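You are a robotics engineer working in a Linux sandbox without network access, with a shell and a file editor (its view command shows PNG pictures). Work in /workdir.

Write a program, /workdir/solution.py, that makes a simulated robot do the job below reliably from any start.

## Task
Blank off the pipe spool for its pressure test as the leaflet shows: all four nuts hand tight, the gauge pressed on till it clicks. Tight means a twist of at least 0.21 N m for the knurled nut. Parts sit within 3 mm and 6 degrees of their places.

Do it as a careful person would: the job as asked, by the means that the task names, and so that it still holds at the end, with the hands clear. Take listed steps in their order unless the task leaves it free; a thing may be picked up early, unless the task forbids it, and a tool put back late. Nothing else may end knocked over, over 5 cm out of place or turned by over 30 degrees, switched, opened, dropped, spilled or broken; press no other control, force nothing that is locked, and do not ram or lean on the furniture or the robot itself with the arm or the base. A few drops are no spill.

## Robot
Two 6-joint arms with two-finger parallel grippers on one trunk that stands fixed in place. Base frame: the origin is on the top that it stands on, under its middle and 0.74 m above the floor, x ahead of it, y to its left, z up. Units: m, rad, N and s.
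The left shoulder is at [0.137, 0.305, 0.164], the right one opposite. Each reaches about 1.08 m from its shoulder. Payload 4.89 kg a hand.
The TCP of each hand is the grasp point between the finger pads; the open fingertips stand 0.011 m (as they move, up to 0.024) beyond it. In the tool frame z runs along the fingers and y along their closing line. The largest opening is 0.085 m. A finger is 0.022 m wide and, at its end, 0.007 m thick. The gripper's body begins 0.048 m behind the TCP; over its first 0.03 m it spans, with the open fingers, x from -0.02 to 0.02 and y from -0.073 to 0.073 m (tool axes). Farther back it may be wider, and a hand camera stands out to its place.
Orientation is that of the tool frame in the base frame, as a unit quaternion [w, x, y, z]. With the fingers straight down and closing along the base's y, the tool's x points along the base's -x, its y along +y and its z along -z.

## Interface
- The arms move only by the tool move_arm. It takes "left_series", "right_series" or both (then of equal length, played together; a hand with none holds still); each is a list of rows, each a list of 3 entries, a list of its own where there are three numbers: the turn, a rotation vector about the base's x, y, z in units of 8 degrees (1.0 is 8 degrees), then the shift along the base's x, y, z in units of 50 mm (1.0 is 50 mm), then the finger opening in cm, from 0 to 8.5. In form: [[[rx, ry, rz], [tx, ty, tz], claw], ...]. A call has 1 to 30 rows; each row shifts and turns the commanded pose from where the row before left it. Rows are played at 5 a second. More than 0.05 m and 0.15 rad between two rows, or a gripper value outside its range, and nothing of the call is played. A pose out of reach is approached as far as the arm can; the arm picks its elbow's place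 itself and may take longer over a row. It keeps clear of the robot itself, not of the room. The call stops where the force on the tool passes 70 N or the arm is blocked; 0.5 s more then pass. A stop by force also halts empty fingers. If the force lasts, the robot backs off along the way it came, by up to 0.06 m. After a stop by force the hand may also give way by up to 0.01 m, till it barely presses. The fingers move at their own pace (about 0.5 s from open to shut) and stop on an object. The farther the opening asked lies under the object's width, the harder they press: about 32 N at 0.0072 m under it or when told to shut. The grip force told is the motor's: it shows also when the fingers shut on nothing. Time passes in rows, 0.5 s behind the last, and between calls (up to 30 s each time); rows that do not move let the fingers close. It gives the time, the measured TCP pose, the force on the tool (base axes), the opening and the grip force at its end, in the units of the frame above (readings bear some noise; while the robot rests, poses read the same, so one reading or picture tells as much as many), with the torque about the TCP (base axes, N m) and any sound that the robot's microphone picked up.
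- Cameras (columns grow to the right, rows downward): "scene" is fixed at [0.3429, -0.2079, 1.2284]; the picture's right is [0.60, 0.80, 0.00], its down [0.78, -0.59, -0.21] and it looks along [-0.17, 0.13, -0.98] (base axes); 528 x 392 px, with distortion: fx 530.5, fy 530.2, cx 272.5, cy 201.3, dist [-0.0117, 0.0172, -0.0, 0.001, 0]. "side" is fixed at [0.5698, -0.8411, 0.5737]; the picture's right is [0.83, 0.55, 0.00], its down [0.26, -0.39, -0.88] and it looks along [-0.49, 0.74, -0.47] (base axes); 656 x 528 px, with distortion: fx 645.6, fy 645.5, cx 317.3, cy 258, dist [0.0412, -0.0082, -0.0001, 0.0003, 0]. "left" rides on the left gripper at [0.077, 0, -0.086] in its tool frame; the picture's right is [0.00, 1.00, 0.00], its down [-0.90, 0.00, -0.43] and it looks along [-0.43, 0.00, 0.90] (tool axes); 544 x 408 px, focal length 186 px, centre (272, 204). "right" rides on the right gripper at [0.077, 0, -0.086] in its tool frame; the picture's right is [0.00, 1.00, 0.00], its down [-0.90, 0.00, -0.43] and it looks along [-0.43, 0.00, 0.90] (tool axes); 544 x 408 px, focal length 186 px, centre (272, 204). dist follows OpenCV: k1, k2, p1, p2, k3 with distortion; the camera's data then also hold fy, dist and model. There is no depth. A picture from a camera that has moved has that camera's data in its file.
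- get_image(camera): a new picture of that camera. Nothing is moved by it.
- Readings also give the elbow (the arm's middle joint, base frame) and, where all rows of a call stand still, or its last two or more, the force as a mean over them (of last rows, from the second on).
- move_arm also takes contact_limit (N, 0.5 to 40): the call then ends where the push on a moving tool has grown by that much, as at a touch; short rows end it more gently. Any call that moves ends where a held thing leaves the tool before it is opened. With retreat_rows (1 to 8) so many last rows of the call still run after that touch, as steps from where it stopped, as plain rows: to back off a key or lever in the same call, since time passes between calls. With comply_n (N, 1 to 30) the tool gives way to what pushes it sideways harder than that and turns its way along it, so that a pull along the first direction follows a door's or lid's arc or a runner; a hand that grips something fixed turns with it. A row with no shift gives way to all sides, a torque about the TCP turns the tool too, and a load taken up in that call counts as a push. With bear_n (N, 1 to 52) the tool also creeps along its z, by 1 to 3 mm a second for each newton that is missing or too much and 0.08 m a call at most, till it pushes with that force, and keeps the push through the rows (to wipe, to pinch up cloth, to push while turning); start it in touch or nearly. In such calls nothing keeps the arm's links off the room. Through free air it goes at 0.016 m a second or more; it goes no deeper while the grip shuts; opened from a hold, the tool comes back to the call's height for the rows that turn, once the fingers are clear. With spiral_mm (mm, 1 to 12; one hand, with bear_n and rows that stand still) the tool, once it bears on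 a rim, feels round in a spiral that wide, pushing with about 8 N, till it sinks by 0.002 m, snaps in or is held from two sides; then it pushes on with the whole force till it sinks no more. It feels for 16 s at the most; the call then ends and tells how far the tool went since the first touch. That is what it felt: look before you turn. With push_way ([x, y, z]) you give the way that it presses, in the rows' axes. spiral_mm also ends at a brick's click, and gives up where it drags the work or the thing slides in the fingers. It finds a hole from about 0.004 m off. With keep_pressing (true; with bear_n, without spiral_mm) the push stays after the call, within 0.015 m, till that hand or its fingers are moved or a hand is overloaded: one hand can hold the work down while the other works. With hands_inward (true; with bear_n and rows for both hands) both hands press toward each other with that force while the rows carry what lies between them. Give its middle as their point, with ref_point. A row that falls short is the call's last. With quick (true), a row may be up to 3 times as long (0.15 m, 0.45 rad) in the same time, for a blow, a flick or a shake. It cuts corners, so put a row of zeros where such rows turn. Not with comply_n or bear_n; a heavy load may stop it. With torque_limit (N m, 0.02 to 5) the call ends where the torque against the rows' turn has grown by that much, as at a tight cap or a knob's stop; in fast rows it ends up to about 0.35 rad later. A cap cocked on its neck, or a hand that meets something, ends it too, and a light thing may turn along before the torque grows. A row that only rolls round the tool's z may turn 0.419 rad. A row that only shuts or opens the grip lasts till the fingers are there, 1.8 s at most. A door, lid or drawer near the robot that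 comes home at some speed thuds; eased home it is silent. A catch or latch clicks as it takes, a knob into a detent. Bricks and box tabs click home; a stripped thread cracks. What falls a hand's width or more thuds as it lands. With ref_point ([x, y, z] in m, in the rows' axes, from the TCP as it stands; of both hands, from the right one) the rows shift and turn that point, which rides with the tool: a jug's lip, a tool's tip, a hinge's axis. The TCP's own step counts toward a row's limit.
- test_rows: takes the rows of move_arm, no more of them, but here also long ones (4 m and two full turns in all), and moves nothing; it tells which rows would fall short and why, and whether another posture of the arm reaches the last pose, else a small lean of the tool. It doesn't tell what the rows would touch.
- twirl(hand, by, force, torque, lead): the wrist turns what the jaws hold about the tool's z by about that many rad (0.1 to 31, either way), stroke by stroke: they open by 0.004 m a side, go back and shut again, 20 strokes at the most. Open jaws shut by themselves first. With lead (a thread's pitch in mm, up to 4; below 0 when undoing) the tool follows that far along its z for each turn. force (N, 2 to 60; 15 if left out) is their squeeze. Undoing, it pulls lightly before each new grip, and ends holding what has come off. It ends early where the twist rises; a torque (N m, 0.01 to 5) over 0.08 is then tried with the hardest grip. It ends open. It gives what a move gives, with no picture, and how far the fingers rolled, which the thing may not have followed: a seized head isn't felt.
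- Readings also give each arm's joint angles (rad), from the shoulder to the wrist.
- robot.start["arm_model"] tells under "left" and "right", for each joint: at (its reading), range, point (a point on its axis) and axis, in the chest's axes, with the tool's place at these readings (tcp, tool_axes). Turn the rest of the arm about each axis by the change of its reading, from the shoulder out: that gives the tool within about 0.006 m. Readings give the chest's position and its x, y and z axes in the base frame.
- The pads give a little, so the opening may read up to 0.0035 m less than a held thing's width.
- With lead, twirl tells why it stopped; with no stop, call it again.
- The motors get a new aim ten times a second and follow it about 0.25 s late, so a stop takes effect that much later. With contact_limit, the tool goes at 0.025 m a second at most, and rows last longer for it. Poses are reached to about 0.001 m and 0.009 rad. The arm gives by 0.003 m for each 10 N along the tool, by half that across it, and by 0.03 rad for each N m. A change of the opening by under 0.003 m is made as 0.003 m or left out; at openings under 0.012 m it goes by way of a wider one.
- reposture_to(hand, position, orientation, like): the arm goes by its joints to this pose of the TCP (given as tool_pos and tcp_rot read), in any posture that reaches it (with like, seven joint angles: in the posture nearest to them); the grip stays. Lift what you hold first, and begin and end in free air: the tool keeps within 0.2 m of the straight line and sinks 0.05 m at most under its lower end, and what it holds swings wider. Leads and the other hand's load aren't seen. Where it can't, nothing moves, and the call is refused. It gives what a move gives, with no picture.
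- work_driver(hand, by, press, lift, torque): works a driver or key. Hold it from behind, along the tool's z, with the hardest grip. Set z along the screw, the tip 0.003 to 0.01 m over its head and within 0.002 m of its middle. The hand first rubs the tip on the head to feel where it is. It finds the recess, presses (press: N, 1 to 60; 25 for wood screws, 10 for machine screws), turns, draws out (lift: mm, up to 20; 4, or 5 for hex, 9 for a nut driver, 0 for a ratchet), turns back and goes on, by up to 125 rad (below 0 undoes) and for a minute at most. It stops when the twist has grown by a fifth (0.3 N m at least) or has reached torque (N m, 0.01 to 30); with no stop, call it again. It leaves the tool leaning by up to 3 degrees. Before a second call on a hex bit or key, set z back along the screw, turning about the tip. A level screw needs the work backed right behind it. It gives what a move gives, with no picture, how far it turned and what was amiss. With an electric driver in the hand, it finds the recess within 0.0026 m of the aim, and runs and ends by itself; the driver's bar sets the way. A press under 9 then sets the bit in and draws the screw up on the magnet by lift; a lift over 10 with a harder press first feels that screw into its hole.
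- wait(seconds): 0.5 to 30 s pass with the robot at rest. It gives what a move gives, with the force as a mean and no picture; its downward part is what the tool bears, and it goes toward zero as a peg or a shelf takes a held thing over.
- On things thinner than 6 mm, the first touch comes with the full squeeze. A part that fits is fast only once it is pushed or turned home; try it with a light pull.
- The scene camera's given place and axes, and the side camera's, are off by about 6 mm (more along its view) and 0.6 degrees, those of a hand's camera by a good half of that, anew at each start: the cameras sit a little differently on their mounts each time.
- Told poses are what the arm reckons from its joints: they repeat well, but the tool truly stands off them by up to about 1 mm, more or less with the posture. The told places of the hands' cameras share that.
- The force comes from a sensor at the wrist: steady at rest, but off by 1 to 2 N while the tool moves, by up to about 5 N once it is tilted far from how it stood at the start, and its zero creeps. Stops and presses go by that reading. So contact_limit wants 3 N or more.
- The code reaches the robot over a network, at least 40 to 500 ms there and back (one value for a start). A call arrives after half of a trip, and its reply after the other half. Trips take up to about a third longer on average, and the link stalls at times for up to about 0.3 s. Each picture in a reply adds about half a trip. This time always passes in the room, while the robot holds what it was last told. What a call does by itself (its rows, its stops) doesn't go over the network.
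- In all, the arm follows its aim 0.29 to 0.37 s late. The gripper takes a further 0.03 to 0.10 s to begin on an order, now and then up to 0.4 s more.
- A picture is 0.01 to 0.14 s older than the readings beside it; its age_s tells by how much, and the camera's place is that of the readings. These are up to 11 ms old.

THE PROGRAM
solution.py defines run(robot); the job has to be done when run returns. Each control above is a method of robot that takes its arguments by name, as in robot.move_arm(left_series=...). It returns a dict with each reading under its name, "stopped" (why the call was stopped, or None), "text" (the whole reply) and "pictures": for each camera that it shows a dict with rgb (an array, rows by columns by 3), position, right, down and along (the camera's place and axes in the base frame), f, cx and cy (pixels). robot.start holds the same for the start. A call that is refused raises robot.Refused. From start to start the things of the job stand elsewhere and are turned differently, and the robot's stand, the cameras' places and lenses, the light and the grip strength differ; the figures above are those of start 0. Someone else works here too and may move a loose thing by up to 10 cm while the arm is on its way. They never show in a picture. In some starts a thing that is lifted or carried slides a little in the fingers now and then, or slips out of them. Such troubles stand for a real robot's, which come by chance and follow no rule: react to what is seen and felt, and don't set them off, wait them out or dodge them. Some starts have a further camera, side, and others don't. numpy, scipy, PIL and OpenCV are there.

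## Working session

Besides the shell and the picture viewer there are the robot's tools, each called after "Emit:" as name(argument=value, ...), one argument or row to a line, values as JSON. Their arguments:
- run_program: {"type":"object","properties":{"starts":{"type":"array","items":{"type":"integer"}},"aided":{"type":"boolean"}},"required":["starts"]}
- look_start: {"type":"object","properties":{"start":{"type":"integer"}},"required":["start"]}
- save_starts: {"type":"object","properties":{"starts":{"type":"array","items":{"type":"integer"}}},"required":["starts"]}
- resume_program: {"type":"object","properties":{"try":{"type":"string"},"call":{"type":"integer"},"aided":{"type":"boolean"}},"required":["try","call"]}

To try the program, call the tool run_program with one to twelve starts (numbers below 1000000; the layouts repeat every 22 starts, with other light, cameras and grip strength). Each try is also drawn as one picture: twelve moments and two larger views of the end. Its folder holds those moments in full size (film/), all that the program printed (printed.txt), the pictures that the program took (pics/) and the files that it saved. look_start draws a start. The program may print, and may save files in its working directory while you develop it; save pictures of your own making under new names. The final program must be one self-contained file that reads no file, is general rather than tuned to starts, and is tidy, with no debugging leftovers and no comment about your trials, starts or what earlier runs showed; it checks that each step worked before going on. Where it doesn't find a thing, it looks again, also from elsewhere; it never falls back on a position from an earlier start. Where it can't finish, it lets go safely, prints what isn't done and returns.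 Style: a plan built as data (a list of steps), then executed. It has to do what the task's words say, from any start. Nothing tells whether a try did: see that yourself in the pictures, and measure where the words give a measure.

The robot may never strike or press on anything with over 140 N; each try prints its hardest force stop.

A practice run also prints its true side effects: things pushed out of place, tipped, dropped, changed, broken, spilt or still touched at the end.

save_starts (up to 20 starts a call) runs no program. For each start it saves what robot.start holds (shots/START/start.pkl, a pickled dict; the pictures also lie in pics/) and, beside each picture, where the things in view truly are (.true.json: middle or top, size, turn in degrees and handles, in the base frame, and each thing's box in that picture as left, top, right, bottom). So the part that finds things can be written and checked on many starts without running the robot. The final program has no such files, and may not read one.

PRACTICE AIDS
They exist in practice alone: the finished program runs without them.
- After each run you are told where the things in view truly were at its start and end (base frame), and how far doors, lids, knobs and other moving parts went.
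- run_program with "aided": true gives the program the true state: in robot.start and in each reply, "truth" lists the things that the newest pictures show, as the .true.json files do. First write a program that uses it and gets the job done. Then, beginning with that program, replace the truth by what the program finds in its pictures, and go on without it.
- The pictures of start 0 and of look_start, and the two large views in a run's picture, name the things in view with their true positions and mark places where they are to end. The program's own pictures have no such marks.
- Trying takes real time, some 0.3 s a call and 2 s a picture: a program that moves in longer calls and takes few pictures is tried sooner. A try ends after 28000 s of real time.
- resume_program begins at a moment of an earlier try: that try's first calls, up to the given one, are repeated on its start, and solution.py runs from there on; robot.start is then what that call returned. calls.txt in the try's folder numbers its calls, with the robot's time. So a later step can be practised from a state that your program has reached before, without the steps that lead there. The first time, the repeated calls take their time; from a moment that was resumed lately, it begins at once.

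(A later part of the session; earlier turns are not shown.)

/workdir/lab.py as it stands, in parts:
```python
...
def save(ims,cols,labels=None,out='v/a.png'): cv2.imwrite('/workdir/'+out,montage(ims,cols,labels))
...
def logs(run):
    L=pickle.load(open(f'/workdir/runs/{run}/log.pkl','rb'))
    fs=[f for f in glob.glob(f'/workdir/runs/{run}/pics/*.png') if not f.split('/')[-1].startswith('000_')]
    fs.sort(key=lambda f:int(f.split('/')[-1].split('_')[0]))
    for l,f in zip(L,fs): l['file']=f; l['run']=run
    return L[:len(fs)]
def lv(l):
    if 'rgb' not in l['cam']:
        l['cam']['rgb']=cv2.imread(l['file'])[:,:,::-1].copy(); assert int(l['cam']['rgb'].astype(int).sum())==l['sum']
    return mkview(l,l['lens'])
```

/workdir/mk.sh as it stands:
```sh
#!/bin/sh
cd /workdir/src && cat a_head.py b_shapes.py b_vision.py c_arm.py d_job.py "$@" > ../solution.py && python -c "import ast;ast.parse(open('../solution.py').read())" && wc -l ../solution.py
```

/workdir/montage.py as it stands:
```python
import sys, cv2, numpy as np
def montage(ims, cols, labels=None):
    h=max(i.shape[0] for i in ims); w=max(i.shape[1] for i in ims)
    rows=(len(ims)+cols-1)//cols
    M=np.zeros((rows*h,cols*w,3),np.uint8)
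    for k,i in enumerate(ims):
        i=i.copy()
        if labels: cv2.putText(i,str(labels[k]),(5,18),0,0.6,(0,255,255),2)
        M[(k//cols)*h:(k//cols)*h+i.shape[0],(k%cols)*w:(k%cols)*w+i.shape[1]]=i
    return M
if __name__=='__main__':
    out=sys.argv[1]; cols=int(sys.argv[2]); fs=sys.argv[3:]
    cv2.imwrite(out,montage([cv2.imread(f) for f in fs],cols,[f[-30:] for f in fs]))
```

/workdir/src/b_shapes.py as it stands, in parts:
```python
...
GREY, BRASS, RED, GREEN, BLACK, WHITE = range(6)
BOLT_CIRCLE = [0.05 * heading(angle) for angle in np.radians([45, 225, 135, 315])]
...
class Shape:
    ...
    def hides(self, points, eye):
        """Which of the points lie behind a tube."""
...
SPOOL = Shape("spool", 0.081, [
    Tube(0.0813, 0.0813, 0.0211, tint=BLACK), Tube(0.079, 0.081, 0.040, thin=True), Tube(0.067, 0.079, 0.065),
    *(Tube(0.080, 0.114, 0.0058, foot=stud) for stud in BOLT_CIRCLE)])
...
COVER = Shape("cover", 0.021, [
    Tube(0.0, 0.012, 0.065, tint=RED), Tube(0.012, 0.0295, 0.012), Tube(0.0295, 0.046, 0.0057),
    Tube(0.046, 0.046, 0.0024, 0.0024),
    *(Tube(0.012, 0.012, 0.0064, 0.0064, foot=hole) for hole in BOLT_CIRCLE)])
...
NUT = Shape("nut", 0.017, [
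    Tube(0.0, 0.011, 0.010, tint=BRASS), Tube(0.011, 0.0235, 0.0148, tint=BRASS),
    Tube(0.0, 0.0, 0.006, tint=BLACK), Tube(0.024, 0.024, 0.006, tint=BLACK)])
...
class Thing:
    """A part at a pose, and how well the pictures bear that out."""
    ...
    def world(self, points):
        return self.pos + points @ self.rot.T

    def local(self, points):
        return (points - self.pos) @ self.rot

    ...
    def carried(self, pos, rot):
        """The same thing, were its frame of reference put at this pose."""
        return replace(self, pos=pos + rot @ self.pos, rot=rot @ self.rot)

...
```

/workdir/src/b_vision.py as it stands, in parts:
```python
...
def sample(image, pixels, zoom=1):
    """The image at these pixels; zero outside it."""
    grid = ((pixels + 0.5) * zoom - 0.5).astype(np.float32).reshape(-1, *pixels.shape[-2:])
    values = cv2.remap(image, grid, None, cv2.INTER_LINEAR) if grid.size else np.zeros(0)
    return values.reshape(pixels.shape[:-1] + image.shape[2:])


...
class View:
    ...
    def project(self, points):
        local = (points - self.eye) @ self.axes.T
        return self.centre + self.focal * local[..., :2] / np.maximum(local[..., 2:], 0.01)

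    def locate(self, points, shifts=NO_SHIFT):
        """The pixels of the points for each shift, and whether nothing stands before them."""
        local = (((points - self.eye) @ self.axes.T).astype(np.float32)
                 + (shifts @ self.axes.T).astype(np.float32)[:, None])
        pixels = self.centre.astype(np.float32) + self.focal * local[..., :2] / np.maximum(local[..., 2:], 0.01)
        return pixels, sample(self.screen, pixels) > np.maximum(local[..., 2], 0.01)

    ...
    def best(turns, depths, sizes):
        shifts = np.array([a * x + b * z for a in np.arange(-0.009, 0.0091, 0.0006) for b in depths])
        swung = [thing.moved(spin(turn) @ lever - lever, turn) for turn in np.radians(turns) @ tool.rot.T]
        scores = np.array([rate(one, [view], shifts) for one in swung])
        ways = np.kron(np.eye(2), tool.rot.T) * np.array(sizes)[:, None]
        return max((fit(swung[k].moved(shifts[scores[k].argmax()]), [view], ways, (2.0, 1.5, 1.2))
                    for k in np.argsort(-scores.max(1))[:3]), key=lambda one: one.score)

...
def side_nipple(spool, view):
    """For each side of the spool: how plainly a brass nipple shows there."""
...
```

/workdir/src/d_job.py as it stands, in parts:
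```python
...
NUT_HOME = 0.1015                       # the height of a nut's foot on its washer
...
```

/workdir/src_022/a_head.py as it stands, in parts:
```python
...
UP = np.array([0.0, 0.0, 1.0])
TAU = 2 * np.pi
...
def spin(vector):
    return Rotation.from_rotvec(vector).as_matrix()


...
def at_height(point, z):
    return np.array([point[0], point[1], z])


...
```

```bash
cd /workdir; ./mk.sh x_dev.py; cp -r src src_033; ls start0/pics; cat lab.py | head -60
```

```text
1560 ../solution.py
000_left.json
000_left.png
000_right.json
000_right.png
000_scene.json
000_scene.png
000_side.json
000_side.png
import sys; sys.path.insert(0,'/workdir')
exec(''.join(open('/workdir/src/'+f).read() for f in ('a_head.py','b_shapes.py','b_vision.py','c_arm.py','d_job.py')))
from data import *
from montage import montage
import pickle, time
DROPS=['018_start%d'%s for s in (22,23,24,25,27,29,31,33,35,36,40,42)]
def mkview(l,lens=np.zeros(6)):
    b=hand_balls(l['gap']); b[:,:3]=l['pos']+b[:,:3]@l['rot'].T
    v=View(l['cam'],lens,b); v.l=l; return v
def spool_of(run):
    s=int(run.split('start')[1])%22
    return np.array((.1,-.08,0) if s in (0,7,16,19) else (.15,-.08,0) if s in (2,3,4,6,14) else (.15,.08,0))
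def draw(v,things,z=4,half=None,others=(),col=(0,255,0)):
    im=cv2.resize(v.l['cam']['rgb'][:,:,::-1],None,fx=z,fy=z,interpolation=cv2.INTER_CUBIC)
    for t in things:
        p,n=v.outline(t); (px,),(ok,)=v.locate(t.world(p))
        for u,o in zip(px,ok): cv2.circle(im,tuple(int(round(((a+.5)*z-.5)*4)) for a in u),4,col if o else (255,0,0),-1,cv2.LINE_AA,2)
    if half:
        c=v.project(things[0].middle); im=cv2.getRectSubPix(im,(2*half*z,2*half*z),tuple(float(round((a+.5)*z)) +.5 for a in c))
    return im
def save(ims,cols,labels=None,out='v/a.png'): cv2.imwrite('/workdir/'+out,montage(ims,cols,labels))
def free(*s): return np.diag(s)[np.array(s)>0]
np.set_printoptions(precision=2,suppress=True,linewidth=200)
import os
LENS=pickle.load(open('/workdir/lens.pkl','rb')) if os.path.exists('/workdir/lens.pkl') else {}
def cview(l): return mkview(l,LENS[l['run'],l['side']])
CEN={'gasket':.0015,'cover':.023,'washer':.0025,'nut':.012,'gauge':.051}
SH={'gasket':GASKET,'cover':COVER,'washer':WASHER,'nut':NUT,'gauge':GAUGE}
def true_things(l,name):
    return [t for t in l['truth'] if name in t['name']]
def from_truth(t,name):
    y=np.radians(t['yaw'])-(np.pi/2 if name=='gauge' else 0)
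    return Thing(SH[name],np.array(t['centre'])-UP*CEN[name],spin(UP*y))
def rimstats(samples):
    from collections import defaultdict
    D=defaultdict(list)
    for v,t in samples:
        m=v.match(t,2.0); P,PX,N,W=m; r=((PX-v.project(t.world(P)))*N).sum(1)
        px=v.project(t.world(P))
        for i,tb in enumerate(t.shape.tubes):
            q=(P-tb.foot)@tb.axes.T; rad=np.hypot(q[:,0],q[:,1]); rd=(q*[1,1,0]/(rad[:,None]+1e-9))@tb.axes
            jr=((v.project(t.world(P+1e-3*rd))-px)*N).sum(1); jz=((v.project(t.world(P+1e-3*tb.axes[2]))-px)*N).sum(1)
            for R in {tb.outer,tb.inner}-{0}:
                on=abs(rad-R)<1e-6
                for nm,sel in (('z=%.4f'%tb.low,abs(q[:,2]-tb.low)<1e-6),('z=%.4f'%tb.high,abs(q[:,2]-tb.high)<1e-6),('limb %.4f'%tb.low,(q[:,2]>tb.low+1e-6)&(q[:,2]<tb.high-1e-6))):
                    k=on&sel
                    if k.any(): D['R=%.4f %s'%(R,nm)].append(np.c_[jr[k],jz[k],r[k],W[k]])
    for k,a in sorted(D.items()):
        a=np.concatenate(a); w=a[:,3]; x=np.zeros(2)
        for _ in range(8):
            ww=w/(1+((a[:,2]-a[:,:2]@x)/.4)**2); x=np.linalg.solve((a[:,:2].T*ww)@a[:,:2]+1e-3*ww.sum()*np.eye(2)+1e-9*np.eye(2),(a[:,:2].T*ww)@a[:,2])
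        print('  %-26s n/view %5.1f  w %.2f  dR %+.2f dz %+.2f  mad %.2f px'%(k,len(a)/len(samples),w.mean(),*x,np.median(abs(a[:,2]-a[:,:2]@x)[w>0.05])))
OFF=pickle.load(open('/workdir/off.pkl','rb')) if os.path.exists('/workdir/off.pkl') else {}
def logs(run):
    L=pickle.load(open(f'/workdir/runs/{run}/log.pkl','rb'))
    fs=[f for f in glob.glob(f'/workdir/runs/{run}/pics/*.png') if not f.split('/')[-1].startswith('000_')]
    fs.sort(key=lambda f:int(f.split('/')[-1].split('_')[0]))
    for l,f in zip(L,fs): l['file']=f; l['run']=run
    return L[:len(fs)]
def lv(l):
```

View /workdir/start0/pics/000_scene.png

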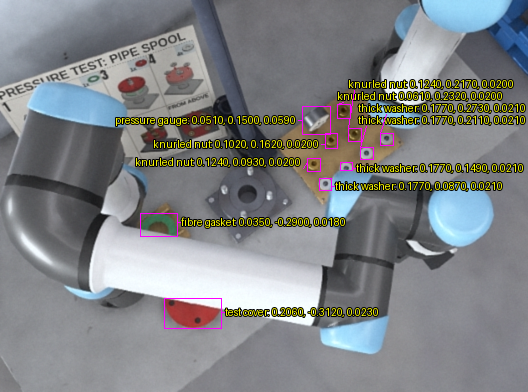

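Emit:
run_program(
  starts=[44,45,46,47,48,49,50,51,52,53,54,55],
  aided=true,
)

```text
start 44: the program ran to its end; ended at 1102 s after 665 calls; force stops 0; side effects: none; picture: runs/033_start44/film.png
truly, at the start (base frame, m): fibre gasket middle [0.035, -0.29, 0.018], turned 90.0 degrees; test cover middle [0.206, -0.312, 0.023], turned 111.0 degrees; thick washer middle [0.177, 0.087, 0.021], turned 90.0 degrees; thick washer middle [0.177, 0.149, 0.021], turned 90.0 degrees; thick washer middle [0.177, 0.211, 0.021], turned 90.0 degrees; thick washer middle [0.177, 0.273, 0.021], turned 90.0 degrees; knurled nut middle [0.124, 0.093, 0.02], turned 81.0 degrees; knurled nut middle [0.102, 0.162, 0.02], turned 101.0 degrees; knurled nut middle [0.061, 0.232, 0.02], turned 86.0 degrees; knurled nut middle [0.124, 0.217, 0.02], turned 63.0 degrees; pressure gauge middle [0.051, 0.15, 0.059], turned 90.0 degrees
truly, at the end (base frame, m): fibre gasket middle [0.1, -0.078, 0.082], turned 82.0 degrees; test cover middle [0.099, -0.08, 0.107], turned 180.0 degrees; thick washer middle [0.135, -0.044, 0.098], turned -32.0 degrees; thick washer middle [0.064, -0.115, 0.098], turned -76.0 degrees; thick washer middle [0.065, -0.045, 0.098], turned -15.0 degrees; thick washer middle [0.135, -0.115, 0.098], turned -137.0 degrees; knurled nut middle [0.135, -0.045, 0.113], turned 88.0 degrees; knurled nut middle [0.065, -0.115, 0.113], turned -57.0 degrees; knurled nut middle [0.135, -0.115, 0.113], turned 84.0 degrees; knurled nut middle [0.065, -0.045, 0.113], turned 173.0 degrees; pressure gauge middle [0.099, -0.08, 0.165], turned 89.0 degrees; leaflet middle [-0.215, -0.197, 0.133], turned 73.0 degrees
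Done.

start 45: the program ran to its end; ended at 1176 s after 625 calls; force stops 0; side effects: none; picture: runs/033_start45/film.png
truly, at the start (base frame, m): fibre gasket middle [0.215, 0.29, 0.018], turned -90.0 degrees; test cover middle [0.044, 0.244, 0.023], turned -63.0 degrees; thick washer middle [0.073, -0.087, 0.021], turned -90.0 degrees; thick washer middle [0.073, -0.148, 0.021], turned -92.0 degrees; thick washer middle [0.073, -0.211, 0.021], turned -90.0 degrees; thick washer middle [0.073, -0.273, 0.021], turned -90.0 degrees; knurled nut middle [0.139, -0.092, 0.02], turned -90.0 degrees; knurled nut middle [0.148, -0.141, 0.02], turned -101.0 degrees; knurled nut middle [0.135, -0.211, 0.02], turned -69.0 degrees; knurled nut middle [0.137, -0.267, 0.02], turned -100.0 degrees; pressure gauge middle [0.199, -0.15, 0.059], turned -90.0 degrees; leaflet middle [0.424, -0.036, 0.133], turned -101.0 degrees
truly, at the end (base frame, m): fibre gasket middle [0.151, 0.078, 0.082], turned -91.0 degrees; test cover middle [0.151, 0.08, 0.107], turned -90.0 degrees; thick washer middle [0.185, 0.115, 0.098], turned 61.0 degrees; thick washer middle [0.115, 0.045, 0.098], turned 79.0 degrees; thick washer middle [0.115, 0.115, 0.098], turned 180.0 degrees; thick washer middle [0.186, 0.044, 0.098], turned -171.0 degrees; knurled nut middle [0.185, 0.115, 0.113], turned -165.0 degrees; knurled nut middle [0.115, 0.045, 0.113], turned -71.0 degrees; knurled nut middle [0.115, 0.115, 0.113], turned 170.0 degrees; knurled nut middle [0.185, 0.045, 0.113], turned -17.0 degrees; pressure gauge middle [0.151, 0.08, 0.165], turned -90.0 degrees; leaflet middle [0.424, -0.036, 0.133], turned -101.0 degrees
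Done.

start 46: the program ran to its end; ended at 2444 s after 1275 calls; force stops 0; side effects: none; picture: runs/033_start46/film.png
truly, at the start (base frame, m): fibre gasket middle [0.089, -0.286, 0.018], turned 90.0 degrees; test cover middle [0.255, -0.262, 0.023], turned 118.0 degrees; thick washer middle [0.227, 0.087, 0.021], turned 90.0 degrees; thick washer middle [0.227, 0.149, 0.021], turned 90.0 degrees; thick washer middle [0.186, 0.218, 0.011], turned 111.0 degrees; thick washer middle [0.227, 0.273, 0.021], turned 90.0 degrees; knurled nut middle [0.147, 0.102, 0.02], turned 89.0 degrees; knurled nut middle [0.161, 0.165, 0.02], turned 90.0 degrees; knurled nut middle [0.127, 0.223, 0.02], turned 89.0 degrees; knurled nut middle [0.15, 0.271, 0.02], turned 86.0 degrees; pressure gauge middle [0.101, 0.15, 0.059], turned 90.0 degrees
truly, at the end (base frame, m): fibre gasket middle [0.15, -0.08, 0.082], turned 90.0 degrees; test cover middle [0.15, -0.081, 0.107], turned 90.0 degrees; thick washer middle [0.186, -0.045, 0.098], turned 36.0 degrees; thick washer middle [0.115, -0.116, 0.098], turned -175.0 degrees; thick washer middle [0.186, -0.116, 0.098], turned 38.0 degrees; thick washer middle [0.115, -0.045, 0.098], turned 45.0 degrees; knurled nut middle [0.185, -0.115, 0.113], turned -61.0 degrees; knurled nut middle [0.185, -0.045, 0.113], turned 103.0 degrees; knurled nut middle [0.115, -0.115, 0.113], turned -113.0 degrees; knurled nut middle [0.115, -0.045, 0.113], turned -103.0 degrees; pressure gauge middle [0.15, -0.081, 0.165], turned 90.0 degrees; leaflet middle [-0.192, -0.017, 0.133], turned 83.0 degrees
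put washer 3 on: the right arm was held up: stopped in row 5 (right hand): the held thing left the tool; the commanded pose is now the measured one
put nut 1 on: the right arm was held up: stopped in row 5 (right hand): the held thing left the tool; the commanded pose is now the measured one
put nut 4 on: the nut is not where it was
put nut 4 on: the fingers did not get the nut
put nut 4 on: the hand met something on its way down to the nut
put nut 4 on: the nut is not upright
put nut 4 on: the right arm was held up: stopped in row 6 (right hand): the held thing left the tool; the commanded pose is now the measured one
put nut 4 on: the nut is not upright
Done.

start 47: the program ran to its end; ended at 1371 s after 709 calls; force stops 0; side effects: none; picture: runs/033_start47/film.png
truly, at the start (base frame, m): fibre gasket middle [0.085, -0.29, 0.018], turned 90.0 degrees; test cover middle [0.281, -0.211, 0.023], turned 83.0 degrees; thick washer middle [0.227, 0.087, 0.021], turned 90.0 degrees; thick washer middle [0.205, 0.152, 0.016], turned 90.0 degrees; thick washer middle [0.227, 0.211, 0.021], turned 90.0 degrees; thick washer middle [0.2, 0.27, 0.011], turned 97.0 degrees; knurled nut middle [0.154, 0.095, 0.02], turned 101.0 degrees; knurled nut middle [0.151, 0.163, 0.02], turned 95.0 degrees; knurled nut middle [0.113, 0.255, 0.02], turned 72.0 degrees; knurled nut middle [0.164, 0.221, 0.02], turned 95.0 degrees; pressure gauge middle [0.101, 0.15, 0.059], turned 90.0 degrees
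truly, at the end (base frame, m): fibre gasket middle [0.15, -0.08, 0.082], turned 90.0 degrees; test cover middle [0.15, -0.08, 0.107], turned 0.0 degrees; thick washer middle [0.185, -0.044, 0.098], turned -61.0 degrees; thick washer middle [0.115, -0.116, 0.098], turned -31.0 degrees; thick washer middle [0.115, -0.045, 0.098], turned 7.0 degrees; thick washer middle [0.186, -0.116, 0.098], turned -137.0 degrees; knurled nut middle [0.185, -0.045, 0.113], turned 156.0 degrees; knurled nut middle [0.115, -0.115, 0.113], turned -66.0 degrees; knurled nut middle [0.185, -0.115, 0.113], turned 56.0 degrees; knurled nut middle [0.115, -0.045, 0.113], turned -135.0 degrees; pressure gauge middle [0.15, -0.08, 0.165], turned 89.0 degrees; leaflet middle [-0.194, -0.141, 0.133], turned 79.0 degrees
put the cover on: the cover does not go on
Done.

start 48: the program ran to its end; ended at 1175 s after 625 calls; force stops 0; side effects: none; picture: runs/033_start48/film.png
truly, at the start (base frame, m): fibre gasket middle [0.089, -0.293, 0.018], turned 93.0 degrees; test cover middle [0.238, -0.358, 0.023], turned 82.0 degrees; thick washer middle [0.227, 0.087, 0.021], turned 90.0 degrees; thick washer middle [0.227, 0.149, 0.021], turned 90.0 degrees; thick washer middle [0.197, 0.208, 0.011], turned 98.0 degrees; thick washer middle [0.227, 0.273, 0.021], turned 90.0 degrees; knurled nut middle [0.165, 0.101, 0.02], turned 94.0 degrees; knurled nut middle [0.159, 0.15, 0.02], turned 83.0 degrees; knurled nut middle [0.107, 0.237, 0.02], turned 93.0 degrees; knurled nut middle [0.18, 0.269, 0.02], turned 87.0 degrees; pressure gauge middle [0.101, 0.15, 0.059], turned 90.0 degrees
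truly, at the end (base frame, m): fibre gasket middle [0.15, -0.079, 0.082], turned 93.0 degrees; test cover middle [0.15, -0.08, 0.107], turned 90.0 degrees; thick washer middle [0.185, -0.044, 0.098], turned 30.0 degrees; thick washer middle [0.115, -0.115, 0.098], turned -175.0 degrees; thick washer middle [0.115, -0.045, 0.098], turned 60.0 degrees; thick washer middle [0.186, -0.116, 0.098], turned -136.0 degrees; knurled nut middle [0.185, -0.045, 0.113], turned 158.0 degrees; knurled nut middle [0.115, -0.115, 0.113], turned -115.0 degrees; knurled nut middle [0.115, -0.045, 0.113], turned 103.0 degrees; knurled nut middle [0.185, -0.115, 0.113], turned 55.0 degrees; pressure gauge middle [0.15, -0.08, 0.165], turned 90.0 degrees; leaflet middle [-0.178, -0.061, 0.133], turned 83.0 degrees
Done.

start 49: the program ran to its end; ended at 1133 s after 673 calls; force stops 0; side effects: none; picture: runs/033_start49/film.png
truly, at the start (base frame, m): fibre gasket middle [0.219, 0.296, 0.018], turned -91.0 degrees; test cover middle [0.024, 0.289, 0.023], turned -95.0 degrees; thick washer middle [0.073, -0.087, 0.021], turned -90.0 degrees; thick washer middle [0.073, -0.149, 0.021], turned -90.0 degrees; thick washer middle [0.073, -0.211, 0.021], turned -90.0 degrees; thick washer middle [0.073, -0.273, 0.021], turned -90.0 degrees; knurled nut middle [0.132, -0.094, 0.02], turned -88.0 degrees; knurled nut middle [0.153, -0.161, 0.02], turned -85.0 degrees; knurled nut middle [0.147, -0.223, 0.02], turned -78.0 degrees; knurled nut middle [0.133, -0.273, 0.02], turned -90.0 degrees; pressure gauge middle [0.199, -0.15, 0.059], turned -90.0 degrees; leaflet middle [0.419, 0.118, 0.133], turned -87.0 degrees
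truly, at the end (base frame, m): fibre gasket middle [0.15, 0.079, 0.082], turned -90.0 degrees; test cover middle [0.15, 0.081, 0.107], turned -90.0 degrees; thick washer middle [0.185, 0.116, 0.098], turned -7.0 degrees; thick washer middle [0.115, 0.045, 0.098], turned 81.0 degrees; thick washer middle [0.115, 0.116, 0.098], turned 179.0 degrees; thick washer middle [0.186, 0.045, 0.098], turned -164.0 degrees; knurled nut middle [0.185, 0.115, 0.113], turned -158.0 degrees; knurled nut middle [0.115, 0.045, 0.113], turned -63.0 degrees; knurled nut middle [0.115, 0.115, 0.113], turned -56.0 degrees; knurled nut middle [0.185, 0.045, 0.113], turned -166.0 degrees; pressure gauge middle [0.15, 0.081, 0.165], turned -91.0 degrees; leaflet middle [0.419, 0.118, 0.133], turned -87.0 degrees
put nut 1 on: the fingers did not get the nut
Done.

start 50: the program ran to its end; ended at 1169 s after 629 calls; force stops 0; side effects: none; picture: runs/033_start50/film.png
truly, at the start (base frame, m): fibre gasket middle [0.085, -0.29, 0.018], turned 90.0 degrees; test cover middle [0.272, -0.23, 0.023], turned 92.0 degrees; thick washer middle [0.227, 0.087, 0.021], turned 90.0 degrees; thick washer middle [0.227, 0.149, 0.021], turned 90.0 degrees; thick washer middle [0.227, 0.211, 0.021], turned 90.0 degrees; thick washer middle [0.183, 0.266, 0.011], turned 108.0 degrees; knurled nut middle [0.159, 0.095, 0.02], turned 104.0 degrees; knurled nut middle [0.155, 0.149, 0.02], turned 93.0 degrees; knurled nut middle [0.17, 0.213, 0.02], turned 72.0 degrees; knurled nut middle [0.114, 0.251, 0.02], turned 98.0 degrees; pressure gauge middle [0.101, 0.15, 0.059], turned 90.0 degrees
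truly, at the end (base frame, m): fibre gasket middle [0.15, -0.08, 0.082], turned 90.0 degrees; test cover middle [0.15, -0.08, 0.107], turned 90.0 degrees; thick washer middle [0.186, -0.045, 0.098], turned 30.0 degrees; thick washer middle [0.114, -0.115, 0.098], turned -174.0 degrees; thick washer middle [0.115, -0.045, 0.098], turned 44.0 degrees; thick washer middle [0.185, -0.115, 0.098], turned -154.0 degrees; knurled nut middle [0.185, -0.045, 0.113], turned 175.0 degrees; knurled nut middle [0.115, -0.115, 0.113], turned -54.0 degrees; knurled nut middle [0.115, -0.045, 0.113], turned 72.0 degrees; knurled nut middle [0.185, -0.115, 0.113], turned -61.0 degrees; pressure gauge middle [0.15, -0.08, 0.165], turned 90.0 degrees; leaflet middle [-0.216, -0.05, 0.133], turned 86.0 degrees
Done.

start 51: the program ran to its end; ended at 2622 s after 1297 calls; force stops 0; side effects: none; picture: runs/033_start51/film.png
truly, at the start (base frame, m): fibre gasket middle [0.035, -0.297, 0.018], turned 93.0 degrees; test cover middle [0.205, -0.217, 0.023], turned 104.0 degrees; thick washer middle [0.177, 0.087, 0.021], turned 90.0 degrees; thick washer middle [0.177, 0.149, 0.021], turned 90.0 degrees; thick washer middle [0.152, 0.211, 0.011], turned 88.0 degrees; thick washer middle [0.177, 0.273, 0.021], turned 90.0 degrees; knurled nut middle [0.106, 0.103, 0.02], turned 91.0 degrees; knurled nut middle [0.127, 0.162, 0.02], turned 79.0 degrees; knurled nut middle [0.057, 0.228, 0.02], turned 90.0 degrees; knurled nut middle [0.129, 0.259, 0.02], turned 88.0 degrees; pressure gauge middle [0.051, 0.15, 0.059], turned 90.0 degrees
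truly, at the end (base frame, m): fibre gasket middle [0.099, -0.08, 0.082], turned 99.0 degrees; test cover middle [0.1, -0.081, 0.107], turned 90.0 degrees; thick washer middle [0.136, -0.045, 0.098], turned -10.0 degrees; thick washer middle [0.065, -0.115, 0.098], turned -37.0 degrees; thick washer middle [0.065, -0.045, 0.098], turned 20.0 degrees; thick washer middle [0.136, -0.116, 0.098], turned -145.0 degrees; knurled nut middle [0.135, -0.045, 0.113], turned 154.0 degrees; knurled nut middle [0.065, -0.115, 0.113], turned -53.0 degrees; knurled nut middle [0.065, -0.045, 0.113], turned 138.0 degrees; knurled nut middle [0.135, -0.115, 0.113], turned 165.0 degrees; pressure gauge middle [0.051, 0.15, 0.059], turned 90.0 degrees
see which way the gauge is to face: the spool's side nipple is not in view
see which way the gauge is to face: the spool's side nipple is not in view
see which way the gauge is to face: the spool's side nipple is not in view
see which way the gauge is to face: the spool's side nipple is not in view
see which way the gauge is to face: the spool's side nipple is not in view
see which way the gauge is to face: the spool's side nipple is not in view
see which way the gauge is to face: the spool's side nipple is not in view
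see which way the gauge is to face: the spool's side nipple is not in view
see which way the gauge is to face: the spool's side nipple is not in view
see which way the gauge is to face: the spool's side nipple is not in view
Not done: see which way the gauge is to face; set the gauge on; press the gauge home

start 52: the program ran to its end; ended at 1171 s after 650 calls; force stops 0; side effects: none; picture: runs/033_start52/film.png
truly, at the start (base frame, m): fibre gasket middle [0.215, 0.29, 0.018], turned -90.0 degrees; test cover middle [0.018, 0.237, 0.023], turned -107.0 degrees; thick washer middle [0.073, -0.087, 0.021], turned -90.0 degrees; thick washer middle [0.122, -0.204, 0.011], turned -98.0 degrees; thick washer middle [0.073, -0.211, 0.021], turned -90.0 degrees; thick washer middle [0.073, -0.273, 0.021], turned -90.0 degrees; knurled nut middle [0.144, -0.089, 0.02], turned -94.0 degrees; knurled nut middle [0.152, -0.155, 0.02], turned -78.0 degrees; knurled nut middle [0.19, -0.234, 0.02], turned -106.0 degrees; knurled nut middle [0.123, -0.264, 0.02], turned -94.0 degrees; pressure gauge middle [0.199, -0.15, 0.059], turned -90.0 degrees; leaflet middle [0.451, 0.074, 0.133], turned -109.0 degrees
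truly, at the end (base frame, m): fibre gasket middle [0.15, 0.079, 0.082], turned -90.0 degrees; test cover middle [0.15, 0.081, 0.107], turned -90.0 degrees; thick washer middle [0.186, 0.116, 0.098], turned 55.0 degrees; thick washer middle [0.115, 0.045, 0.098], turned -94.0 degrees; thick washer middle [0.114, 0.115, 0.098], turned 179.0 degrees; thick washer middle [0.185, 0.045, 0.098], turned -166.0 degrees; knurled nut middle [0.185, 0.115, 0.113], turned -171.0 degrees; knurled nut middle [0.115, 0.045, 0.113], turned -48.0 degrees; knurled nut middle [0.115, 0.115, 0.113], turned -41.0 degrees; knurled nut middle [0.185, 0.045, 0.113], turned -90.0 degrees; pressure gauge middle [0.15, 0.081, 0.165], turned -90.0 degrees; leaflet middle [0.451, 0.074, 0.133], turned -109.0 degrees
Done.

start 53: the program ran to its end; ended at 1148 s after 666 calls; force stops 0; side effects: none; picture: runs/033_start53/film.png
truly, at the start (base frame, m): fibre gasket middle [0.214, 0.278, 0.018], turned -93.0 degrees; test cover middle [0.036, 0.236, 0.023], turned -62.0 degrees; thick washer middle [0.073, -0.087, 0.021], turned -90.0 degrees; thick washer middle [0.073, -0.149, 0.021], turned -90.0 degrees; thick washer middle [0.073, -0.211, 0.021], turned -90.0 degrees; thick washer middle [0.073, -0.273, 0.021], turned -90.0 degrees; knurled nut middle [0.136, -0.09, 0.02], turned -91.0 degrees; knurled nut middle [0.131, -0.146, 0.02], turned -107.0 degrees; knurled nut middle [0.126, -0.222, 0.02], turned -93.0 degrees; knurled nut middle [0.175, -0.23, 0.02], turned -104.0 degrees; pressure gauge middle [0.199, -0.15, 0.059], turned -90.0 degrees; leaflet middle [0.372, -0.058, 0.133], turned -89.0 degrees
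truly, at the end (base frame, m): fibre gasket middle [0.15, 0.08, 0.082], turned -94.0 degrees; test cover middle [0.151, 0.08, 0.107], turned -91.0 degrees; thick washer middle [0.186, 0.116, 0.098], turned -8.0 degrees; thick washer middle [0.115, 0.045, 0.098], turned 89.0 degrees; thick washer middle [0.115, 0.115, 0.098], turned -97.0 degrees; thick washer middle [0.186, 0.044, 0.098], turned 142.0 degrees; knurled nut middle [0.185, 0.115, 0.113], turned -162.0 degrees; knurled nut middle [0.115, 0.045, 0.113], turned -62.0 degrees; knurled nut middle [0.115, 0.115, 0.113], turned -27.0 degrees; knurled nut middle [0.185, 0.045, 0.113], turned -58.0 degrees; pressure gauge middle [0.151, 0.08, 0.165], turned -89.0 degrees; leaflet middle [0.372, -0.058, 0.133], turned -89.0 degrees
put the cover on: the cover is not where it was
Done.

start 54: the program ran to its end; ended at 1028 s after 638 calls; force stops 0; side effects: none; picture: runs/033_start54/film.png
truly, at the start (base frame, m): fibre gasket middle [0.215, 0.285, 0.018], turned -89.0 degrees; test cover middle [0.039, 0.236, 0.023], turned -79.0 degrees; thick washer middle [0.073, -0.087, 0.021], turned -90.0 degrees; thick washer middle [0.073, -0.149, 0.021], turned -90.0 degrees; thick washer middle [0.108, -0.22, 0.011], turned -99.0 degrees; thick washer middle [0.073, -0.273, 0.021], turned -90.0 degrees; knurled nut middle [0.147, -0.098, 0.02], turned -83.0 degrees; knurled nut middle [0.137, -0.155, 0.02], turned -88.0 degrees; knurled nut middle [0.172, -0.22, 0.02], turned -116.0 degrees; knurled nut middle [0.123, -0.274, 0.02], turned -92.0 degrees; pressure gauge middle [0.199, -0.15, 0.059], turned -90.0 degrees; leaflet middle [0.457, 0.157, 0.133], turned -88.0 degrees
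truly, at the end (base frame, m): fibre gasket middle [0.151, 0.08, 0.082], turned -90.0 degrees; test cover middle [0.151, 0.081, 0.107], turned -90.0 degrees; thick washer middle [0.115, 0.044, 0.098], turned 95.0 degrees; thick washer middle [0.115, 0.115, 0.098], turned -107.0 degrees; knurled nut middle [0.185, 0.115, 0.113], turned -170.0 degrees; knurled nut middle [0.115, 0.045, 0.113], turned -63.0 degrees; knurled nut middle [0.115, 0.115, 0.113], turned -33.0 degrees; knurled nut middle [0.185, 0.045, 0.113], turned 61.0 degrees; pressure gauge middle [0.151, 0.081, 0.165], turned -90.0 degrees; leaflet middle [0.457, 0.157, 0.133], turned -88.0 degrees
Done.

start 55: the program ran to its end; ended at 1147 s after 671 calls; force stops 0; side effects: none; picture: runs/033_start55/film.png
truly, at the start (base frame, m): fibre gasket middle [0.218, 0.288, 0.018], turned -85.0 degrees; test cover middle [0.051, 0.218, 0.023], turned -81.0 degrees; thick washer middle [0.073, -0.087, 0.021], turned -90.0 degrees; thick washer middle [0.073, -0.149, 0.021], turned -90.0 degrees; thick washer middle [0.073, -0.211, 0.021], turned -90.0 degrees; thick washer middle [0.073, -0.273, 0.021], turned -90.0 degrees; knurled nut middle [0.126, -0.091, 0.02], turned -84.0 degrees; knurled nut middle [0.128, -0.164, 0.02], turned -94.0 degrees; knurled nut middle [0.164, -0.222, 0.02], turned -67.0 degrees; knurled nut middle [0.133, -0.273, 0.02], turned -90.0 degrees; pressure gauge middle [0.199, -0.15, 0.059], turned -90.0 degrees; leaflet middle [0.395, 0.149, 0.133], turned -89.0 degrees
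truly, at the end (base frame, m): fibre gasket middle [0.15, 0.08, 0.082], turned -84.0 degrees; test cover middle [0.15, 0.08, 0.107], turned -90.0 degrees; thick washer middle [0.185, 0.116, 0.098], turned -15.0 degrees; thick washer middle [0.116, 0.045, 0.098], turned 178.0 degrees; thick washer middle [0.116, 0.115, 0.098], turned 180.0 degrees; thick washer middle [0.186, 0.045, 0.098], turned 168.0 degrees; knurled nut middle [0.185, 0.115, 0.113], turned -71.0 degrees; knurled nut middle [0.115, 0.045, 0.113], turned 139.0 degrees; knurled nut middle [0.115, 0.115, 0.113], turned 22.0 degrees; knurled nut middle [0.185, 0.045, 0.113], turned -16.0 degrees; pressure gauge middle [0.15, 0.08, 0.165], turned -89.0 degrees; leaflet middle [0.395, 0.149, 0.133], turned -89.0 degrees
put washer 4 on: the left arm was held up: stopped in row 8 (left hand): the held thing left the tool; the commanded pose is now the measured one
Done.
```

```bash
cd /workdir; grep -h "nipple \[" runs/033_*/say.txt | awk '{$1="";print}' | head -30; sed -n '60,200p' lab.py; grep -n "calib" runs/033_start51/say.txt
```

```text
 nipple [0.0052 0. 0.4343 0. ]
 nipple [0.039 0. 1.5712 0.0686]
 nipple [0.0763 0. 6.1019 0.2405]
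 nipple [1.4000e-02 0.0000e+00 1.2315e+00 1.0000e-03]
 nipple [6.5000e-03 0.0000e+00 1.1959e+00 1.0000e-04]
 nipple [0.0471 0. 2.4701 0.0161]
 nipple [0.016 0. 1.23 0. ]
 nipple [0.0775 0.6938 0.5665 0.9087]
 nipple [0.1221 0.6959 1.0128 2.2657]
 nipple [0.1527 1.3131 1.714 2.963 ]
 nipple [0.2624 1.3177 2.5409 4.2203]
 nipple [0.3285 1.6575 3.0616 4.929 ]
 nipple [0.4512 1.6757 3.3701 5.4952]
 nipple [0.5553 1.8774 3.8028 5.6428]
 nipple [0.6625 1.9578 4.6166 6.5352]
 nipple [0.6895 2.213 4.7848 7.3965]
 nipple [0.8466 2.2305 5.2262 8.558 ]
 nipple [0. 0. 1.971 0. ]
 nipple [0. 0. 3.0002 0.0923]
 nipple [0.0179 0. 1.4518 0.0768]
 nipple [0.026 0. 2.8935 0.162 ]
def lv(l):
    if 'rgb' not in l['cam']:
        l['cam']['rgb']=cv2.imread(l['file'])[:,:,::-1].copy(); assert int(l['cam']['rgb'].astype(int).sum())==l['sum']
    return mkview(l,l['lens'])
3:  52/  78   calib [ 1.6973  2.194  -3.1723 -2.5487  2.2583  2.4395] spool(0.1001 -0.0792 0.0810 t0 y-0 s0.38)
24: 218/ 350   calib [-2.1227  0.3791  5.078   5.8398  2.07   11.9254] spool(0.0995 -0.0794 0.0960 t0 y0 s0.46)
```

```bash
cd /workdir; cat > e.py <<'E'
from lab import *
L=logs('033_start51')
ims=[];lab=[]
for i,l in enumerate(L):
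    if l['tag'].startswith('see which') and len(ims)<12 or (l['tag'].startswith(('lay the','put washer 1')) and l['pos'][2]>0.21):
        v=lv(l); sp=Thing(SPOOL,*l['spool'])
        c=v.project(sp.pos+UP*0.04)
        im=cv2.resize(v.l['cam']['rgb'][:,:,::-1],None,fx=3,fy=3,interpolation=cv2.INTER_CUBIC)
        for q in range(4):
            for p in [(x,0,0.038) for x in (0.057,0.066)]:
                u=v.project(sp.world(np.array(p)@spin(UP*q*TAU/4).T))
                cv2.circle(im,tuple(int((a+.5)*3) for a in u),1,(0,255,0),-1)
        im=cv2.getRectSubPix(im,(360,360),tuple(float(a*3) for a in c))
        ims.append(im); lab.append('%d %s %s'%(i,l['side'][0],np.round(side_nipple(sp,v),2)))
save(ims[:16],4,lab[:16])
E
python e.py
```

```text
(no output)
```

View /workdir/v/a.png

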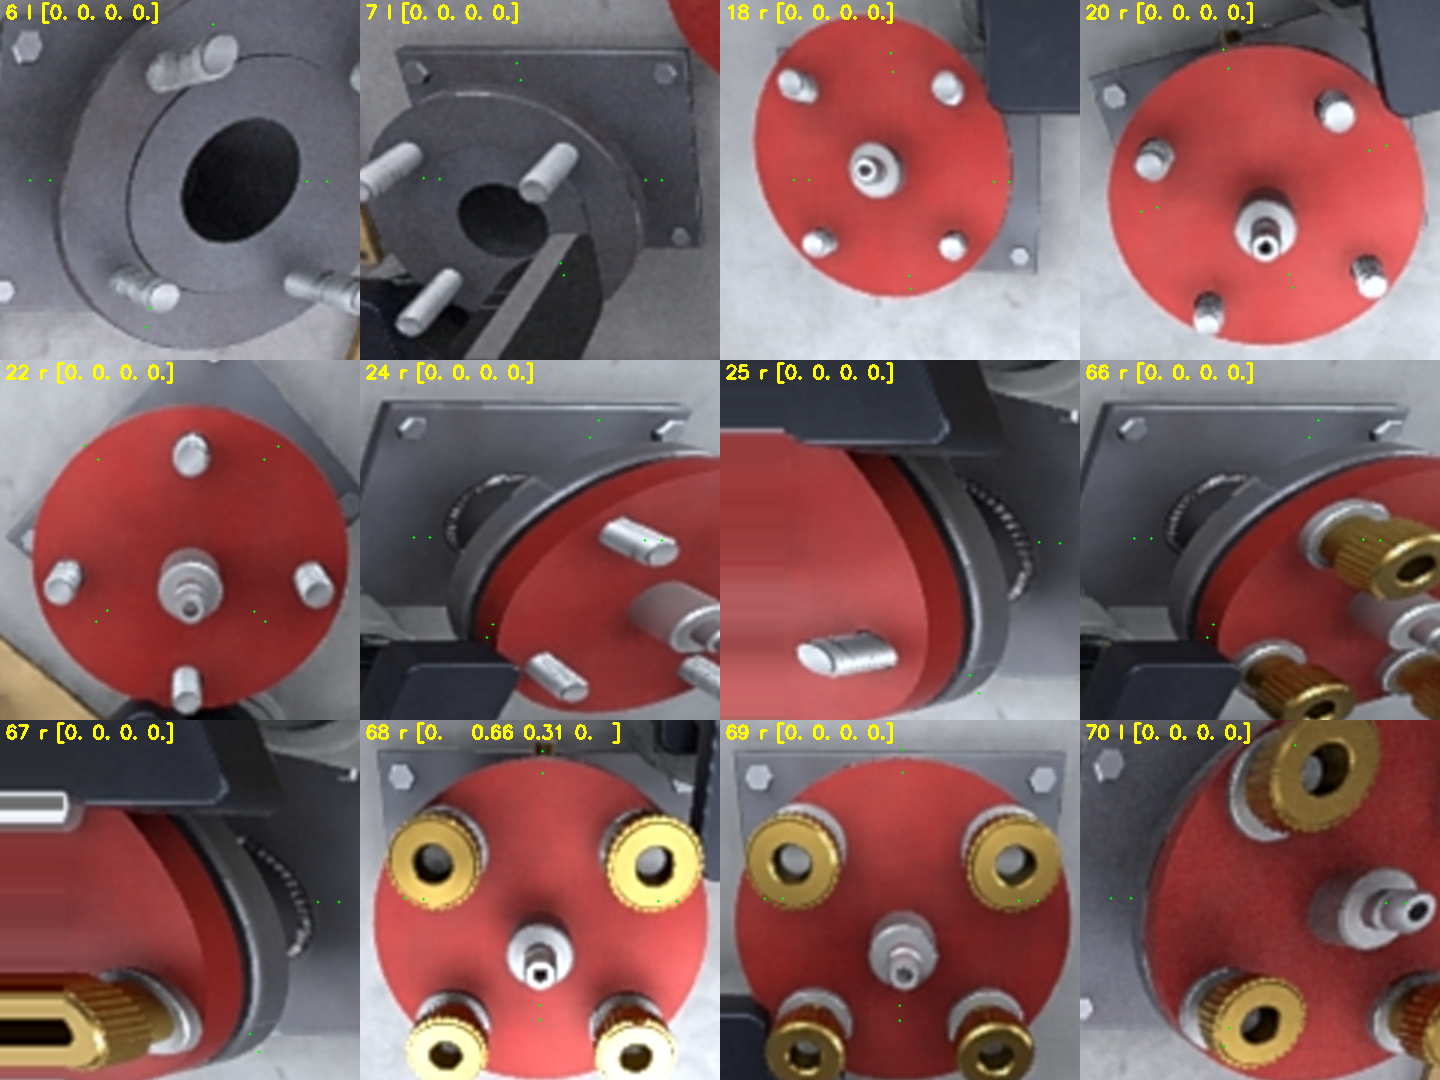

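```bash
cd /workdir; cat > e.py <<'E'
from lab import *
ims=[];lab=[]
for run in ['033_start%d'%s for s in (44,45,46,47,49,53)]:
    L=logs(run); best=[]
    for i,l in enumerate(L):
        if l['spool'] is None or not l['lens'].any() or l['tag'].startswith(('set the g','press')): continue
        sp=Thing(SPOOL,*l['spool'])
        if l['tag'].startswith(('put nut','run nut','tigh')): continue
        v=lv(l); s=side_nipple(sp,v); best.append((s.max(),i,s.argmax(),v,sp))
    best.sort(key=lambda b:-b[0])
    for s,i,q,v,sp in best[:3]:
        R=spin(UP*q*TAU/4)
        c=v.project(sp.world(np.array([0.055,0,0.038])@R.T))
        z=7
        im=cv2.resize(v.l['cam']['rgb'][:,:,::-1],None,fx=z,fy=z,interpolation=cv2.INTER_CUBIC)
        for p in [(x,0,0.038) for x in (0.035,0.045,0.057,0.066)]:
            u=v.project(sp.world(np.array(p)@R.T)); cv2.circle(im,tuple(int((a+.5)*z) for a in u),2,(0,255,0),-1)
        ims.append(cv2.getRectSubPix(im,(240,240),tuple(float(a*z) for a in c))); lab.append('%s #%d q%d %.2f'%(run[-2:],i,q,s))
save(ims,6,lab)
E
python e.py
```

```text
(no output)
```

View /workdir/v/a.png

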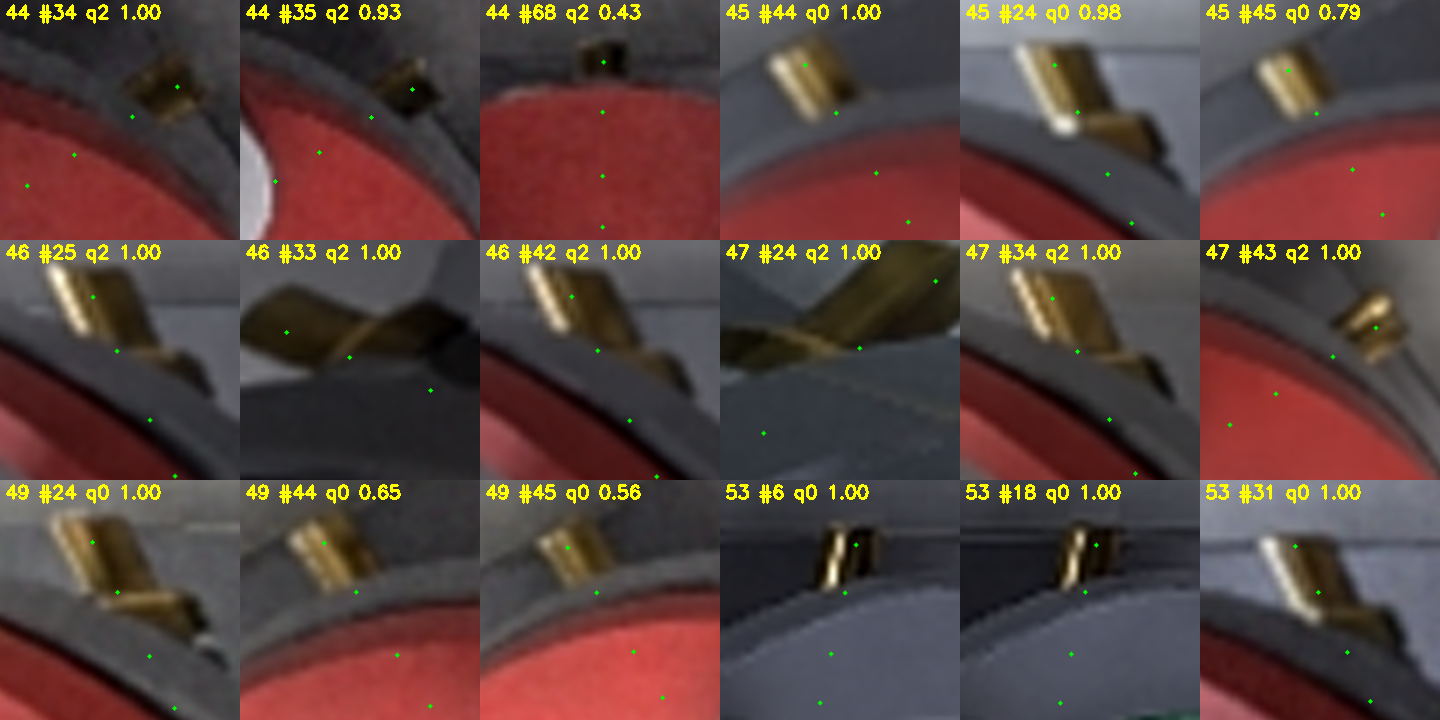

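```bash
cd /workdir; cat > e.py <<'E'
from lab import *
def side_nipple2(spool, things, view):
    def brass(points, quarter):
        points = spool.world(np.array(points) @ spin(UP * quarter * TAU / 4).T)
        (pixels,), (free,) = view.locate(points)
        for thing in things:
            free &= ~thing.shape.hides(thing.local(points), thing.local(view.eye))
        return (sample(view.colours[BRASS], pixels) * free).max()
    on = [(x, 0.0, 0.038) for x in (0.057, 0.060, 0.063, 0.066)]
    off = [(0.066, -0.013, 0.038), (0.066, 0.013, 0.038), (0.078, 0.0, 0.038)]
    return np.array([max(0.0, brass(on, quarter) - brass(off, quarter)) ** 2 for quarter in range(4)])
for run in ['033_start%d'%s for s in range(44,56)]+['032_start%d'%s for s in (7,16)]+sorted(r for r in os.listdir('runs') if r.startswith('022_')):
    try: L=logs(run)
    except Exception as e: print(run,e); continue
    tot=np.zeros(4); n=0; big=[]
    for i,l in enumerate(L):
        if l['spool'] is None or not l['lens'].any() or l['tag'].startswith(('set the g','press','see which')): continue
        if l['gap']<0.04: continue
        sp=Thing(SPOOL,*l['spool']); th=[sp]
        if not l['tag'].startswith(('lay the','put the cover')): th.append(Thing(COVER,UP*0.084).carried(sp.pos,sp.rot))
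        if 'nut' in l['tag']:
            k=int([c for c in l['tag'] if c.isdigit()][0])
            th+=[Thing(NUT,at_height(b,NUT_HOME)).carried(sp.pos,sp.rot) for b in BOLT_CIRCLE[:k-1]]
        v=lv(l); s=side_nipple2(sp,th,v); tot+=s; n+=1; l['cam'].pop('rgb')
        q=2 if sp.pos[1]<0 else 0
        if np.delete(s,q).max()>0.15: big.append((i,l['tag'],np.round(s,2)))
    print(run,np.round(sp.pos,2),n,tot,big)
E
timeout 550 python e.py
```

```text
033_start44 [ 0.1  -0.08  0.  ] 44 [0.   0.   2.74 0.  ] []
033_start45 [0.15 0.08 0.  ] 44 [4.39 0.   0.   0.  ] []
033_start46 [ 0.15 -0.08  0.  ] 130 [ 0.   0.  13.6  0. ] []
033_start47 [ 0.15 -0.08  0.  ] 49 [0.   0.   5.43 0.  ] []
033_start48 [ 0.15 -0.08  0.  ] 44 [0.   0.   8.41 0.  ] []
033_start49 [ 0.15  0.08 -0.  ] 51 [4.95 0.   0.   0.  ] []
033_start50 [ 0.15 -0.08  0.  ] 44 [0.   0.   5.46 0.  ] []
033_start51 [ 0.1  -0.08  0.  ] 44 [0.   0.   2.69 0.  ] []
033_start52 [0.15 0.08 0.  ] 44 [5.34 0.   0.   0.  ] []
033_start53 [0.15 0.08 0.  ] 51 [4.39 0.   0.   0.  ] []
033_start54 [0.15 0.08 0.  ] 44 [3.86 0.   0.   0.  ] []
033_start55 [0.15 0.08 0.  ] 51 [7.84 0.   0.   0.  ] []
032_start7 [ 0.1  -0.08  0.  ] 10 [0. 0. 1. 0.] []
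032_start16 [ 0.1  -0.08  0.  ] 17 [0. 0. 0. 0.] []
022_start0 [ 0.1  -0.08  0.  ] 56 [0.   0.   2.94 0.  ] []
022_start13 [0.15 0.08 0.  ] 44 [3.62 0.   0.   0.  ] []
022_start14 [ 0.15 -0.08  0.  ] 44 [0.   0.   5.39 0.  ] []
022_start15 [0.15 0.08 0.  ] 49 [5.71 0.   0.   0.  ] []
022_start16 [ 0.1  -0.08  0.  ] 59 [0.   0.   4.79 0.  ] []
022_start17 [0.15 0.08 0.  ] 44 [3.7 0.  0.  0. ] []
022_start18 [ 0.15  0.08 -0.  ] 44 [4.33 0.   0.   0.  ] []
022_start19 [ 0.1  -0.08  0.  ] 49 [0.   0.   2.61 0.  ] []
022_start3 [ 0.15 -0.08  0.  ] 75 [0.   0.   6.23 0.  ] []
022_start5 [ 0.15  0.08 -0.  ] 44 [1.9 0.  0.  0. ] []
022_start7 [ 0.1  -0.08  0.  ] 61 [0.   0.   4.41 0.  ] []
022_start9 [0.15 0.08 0.  ] 44 [4.53 0.   0.   0.  ] []
```

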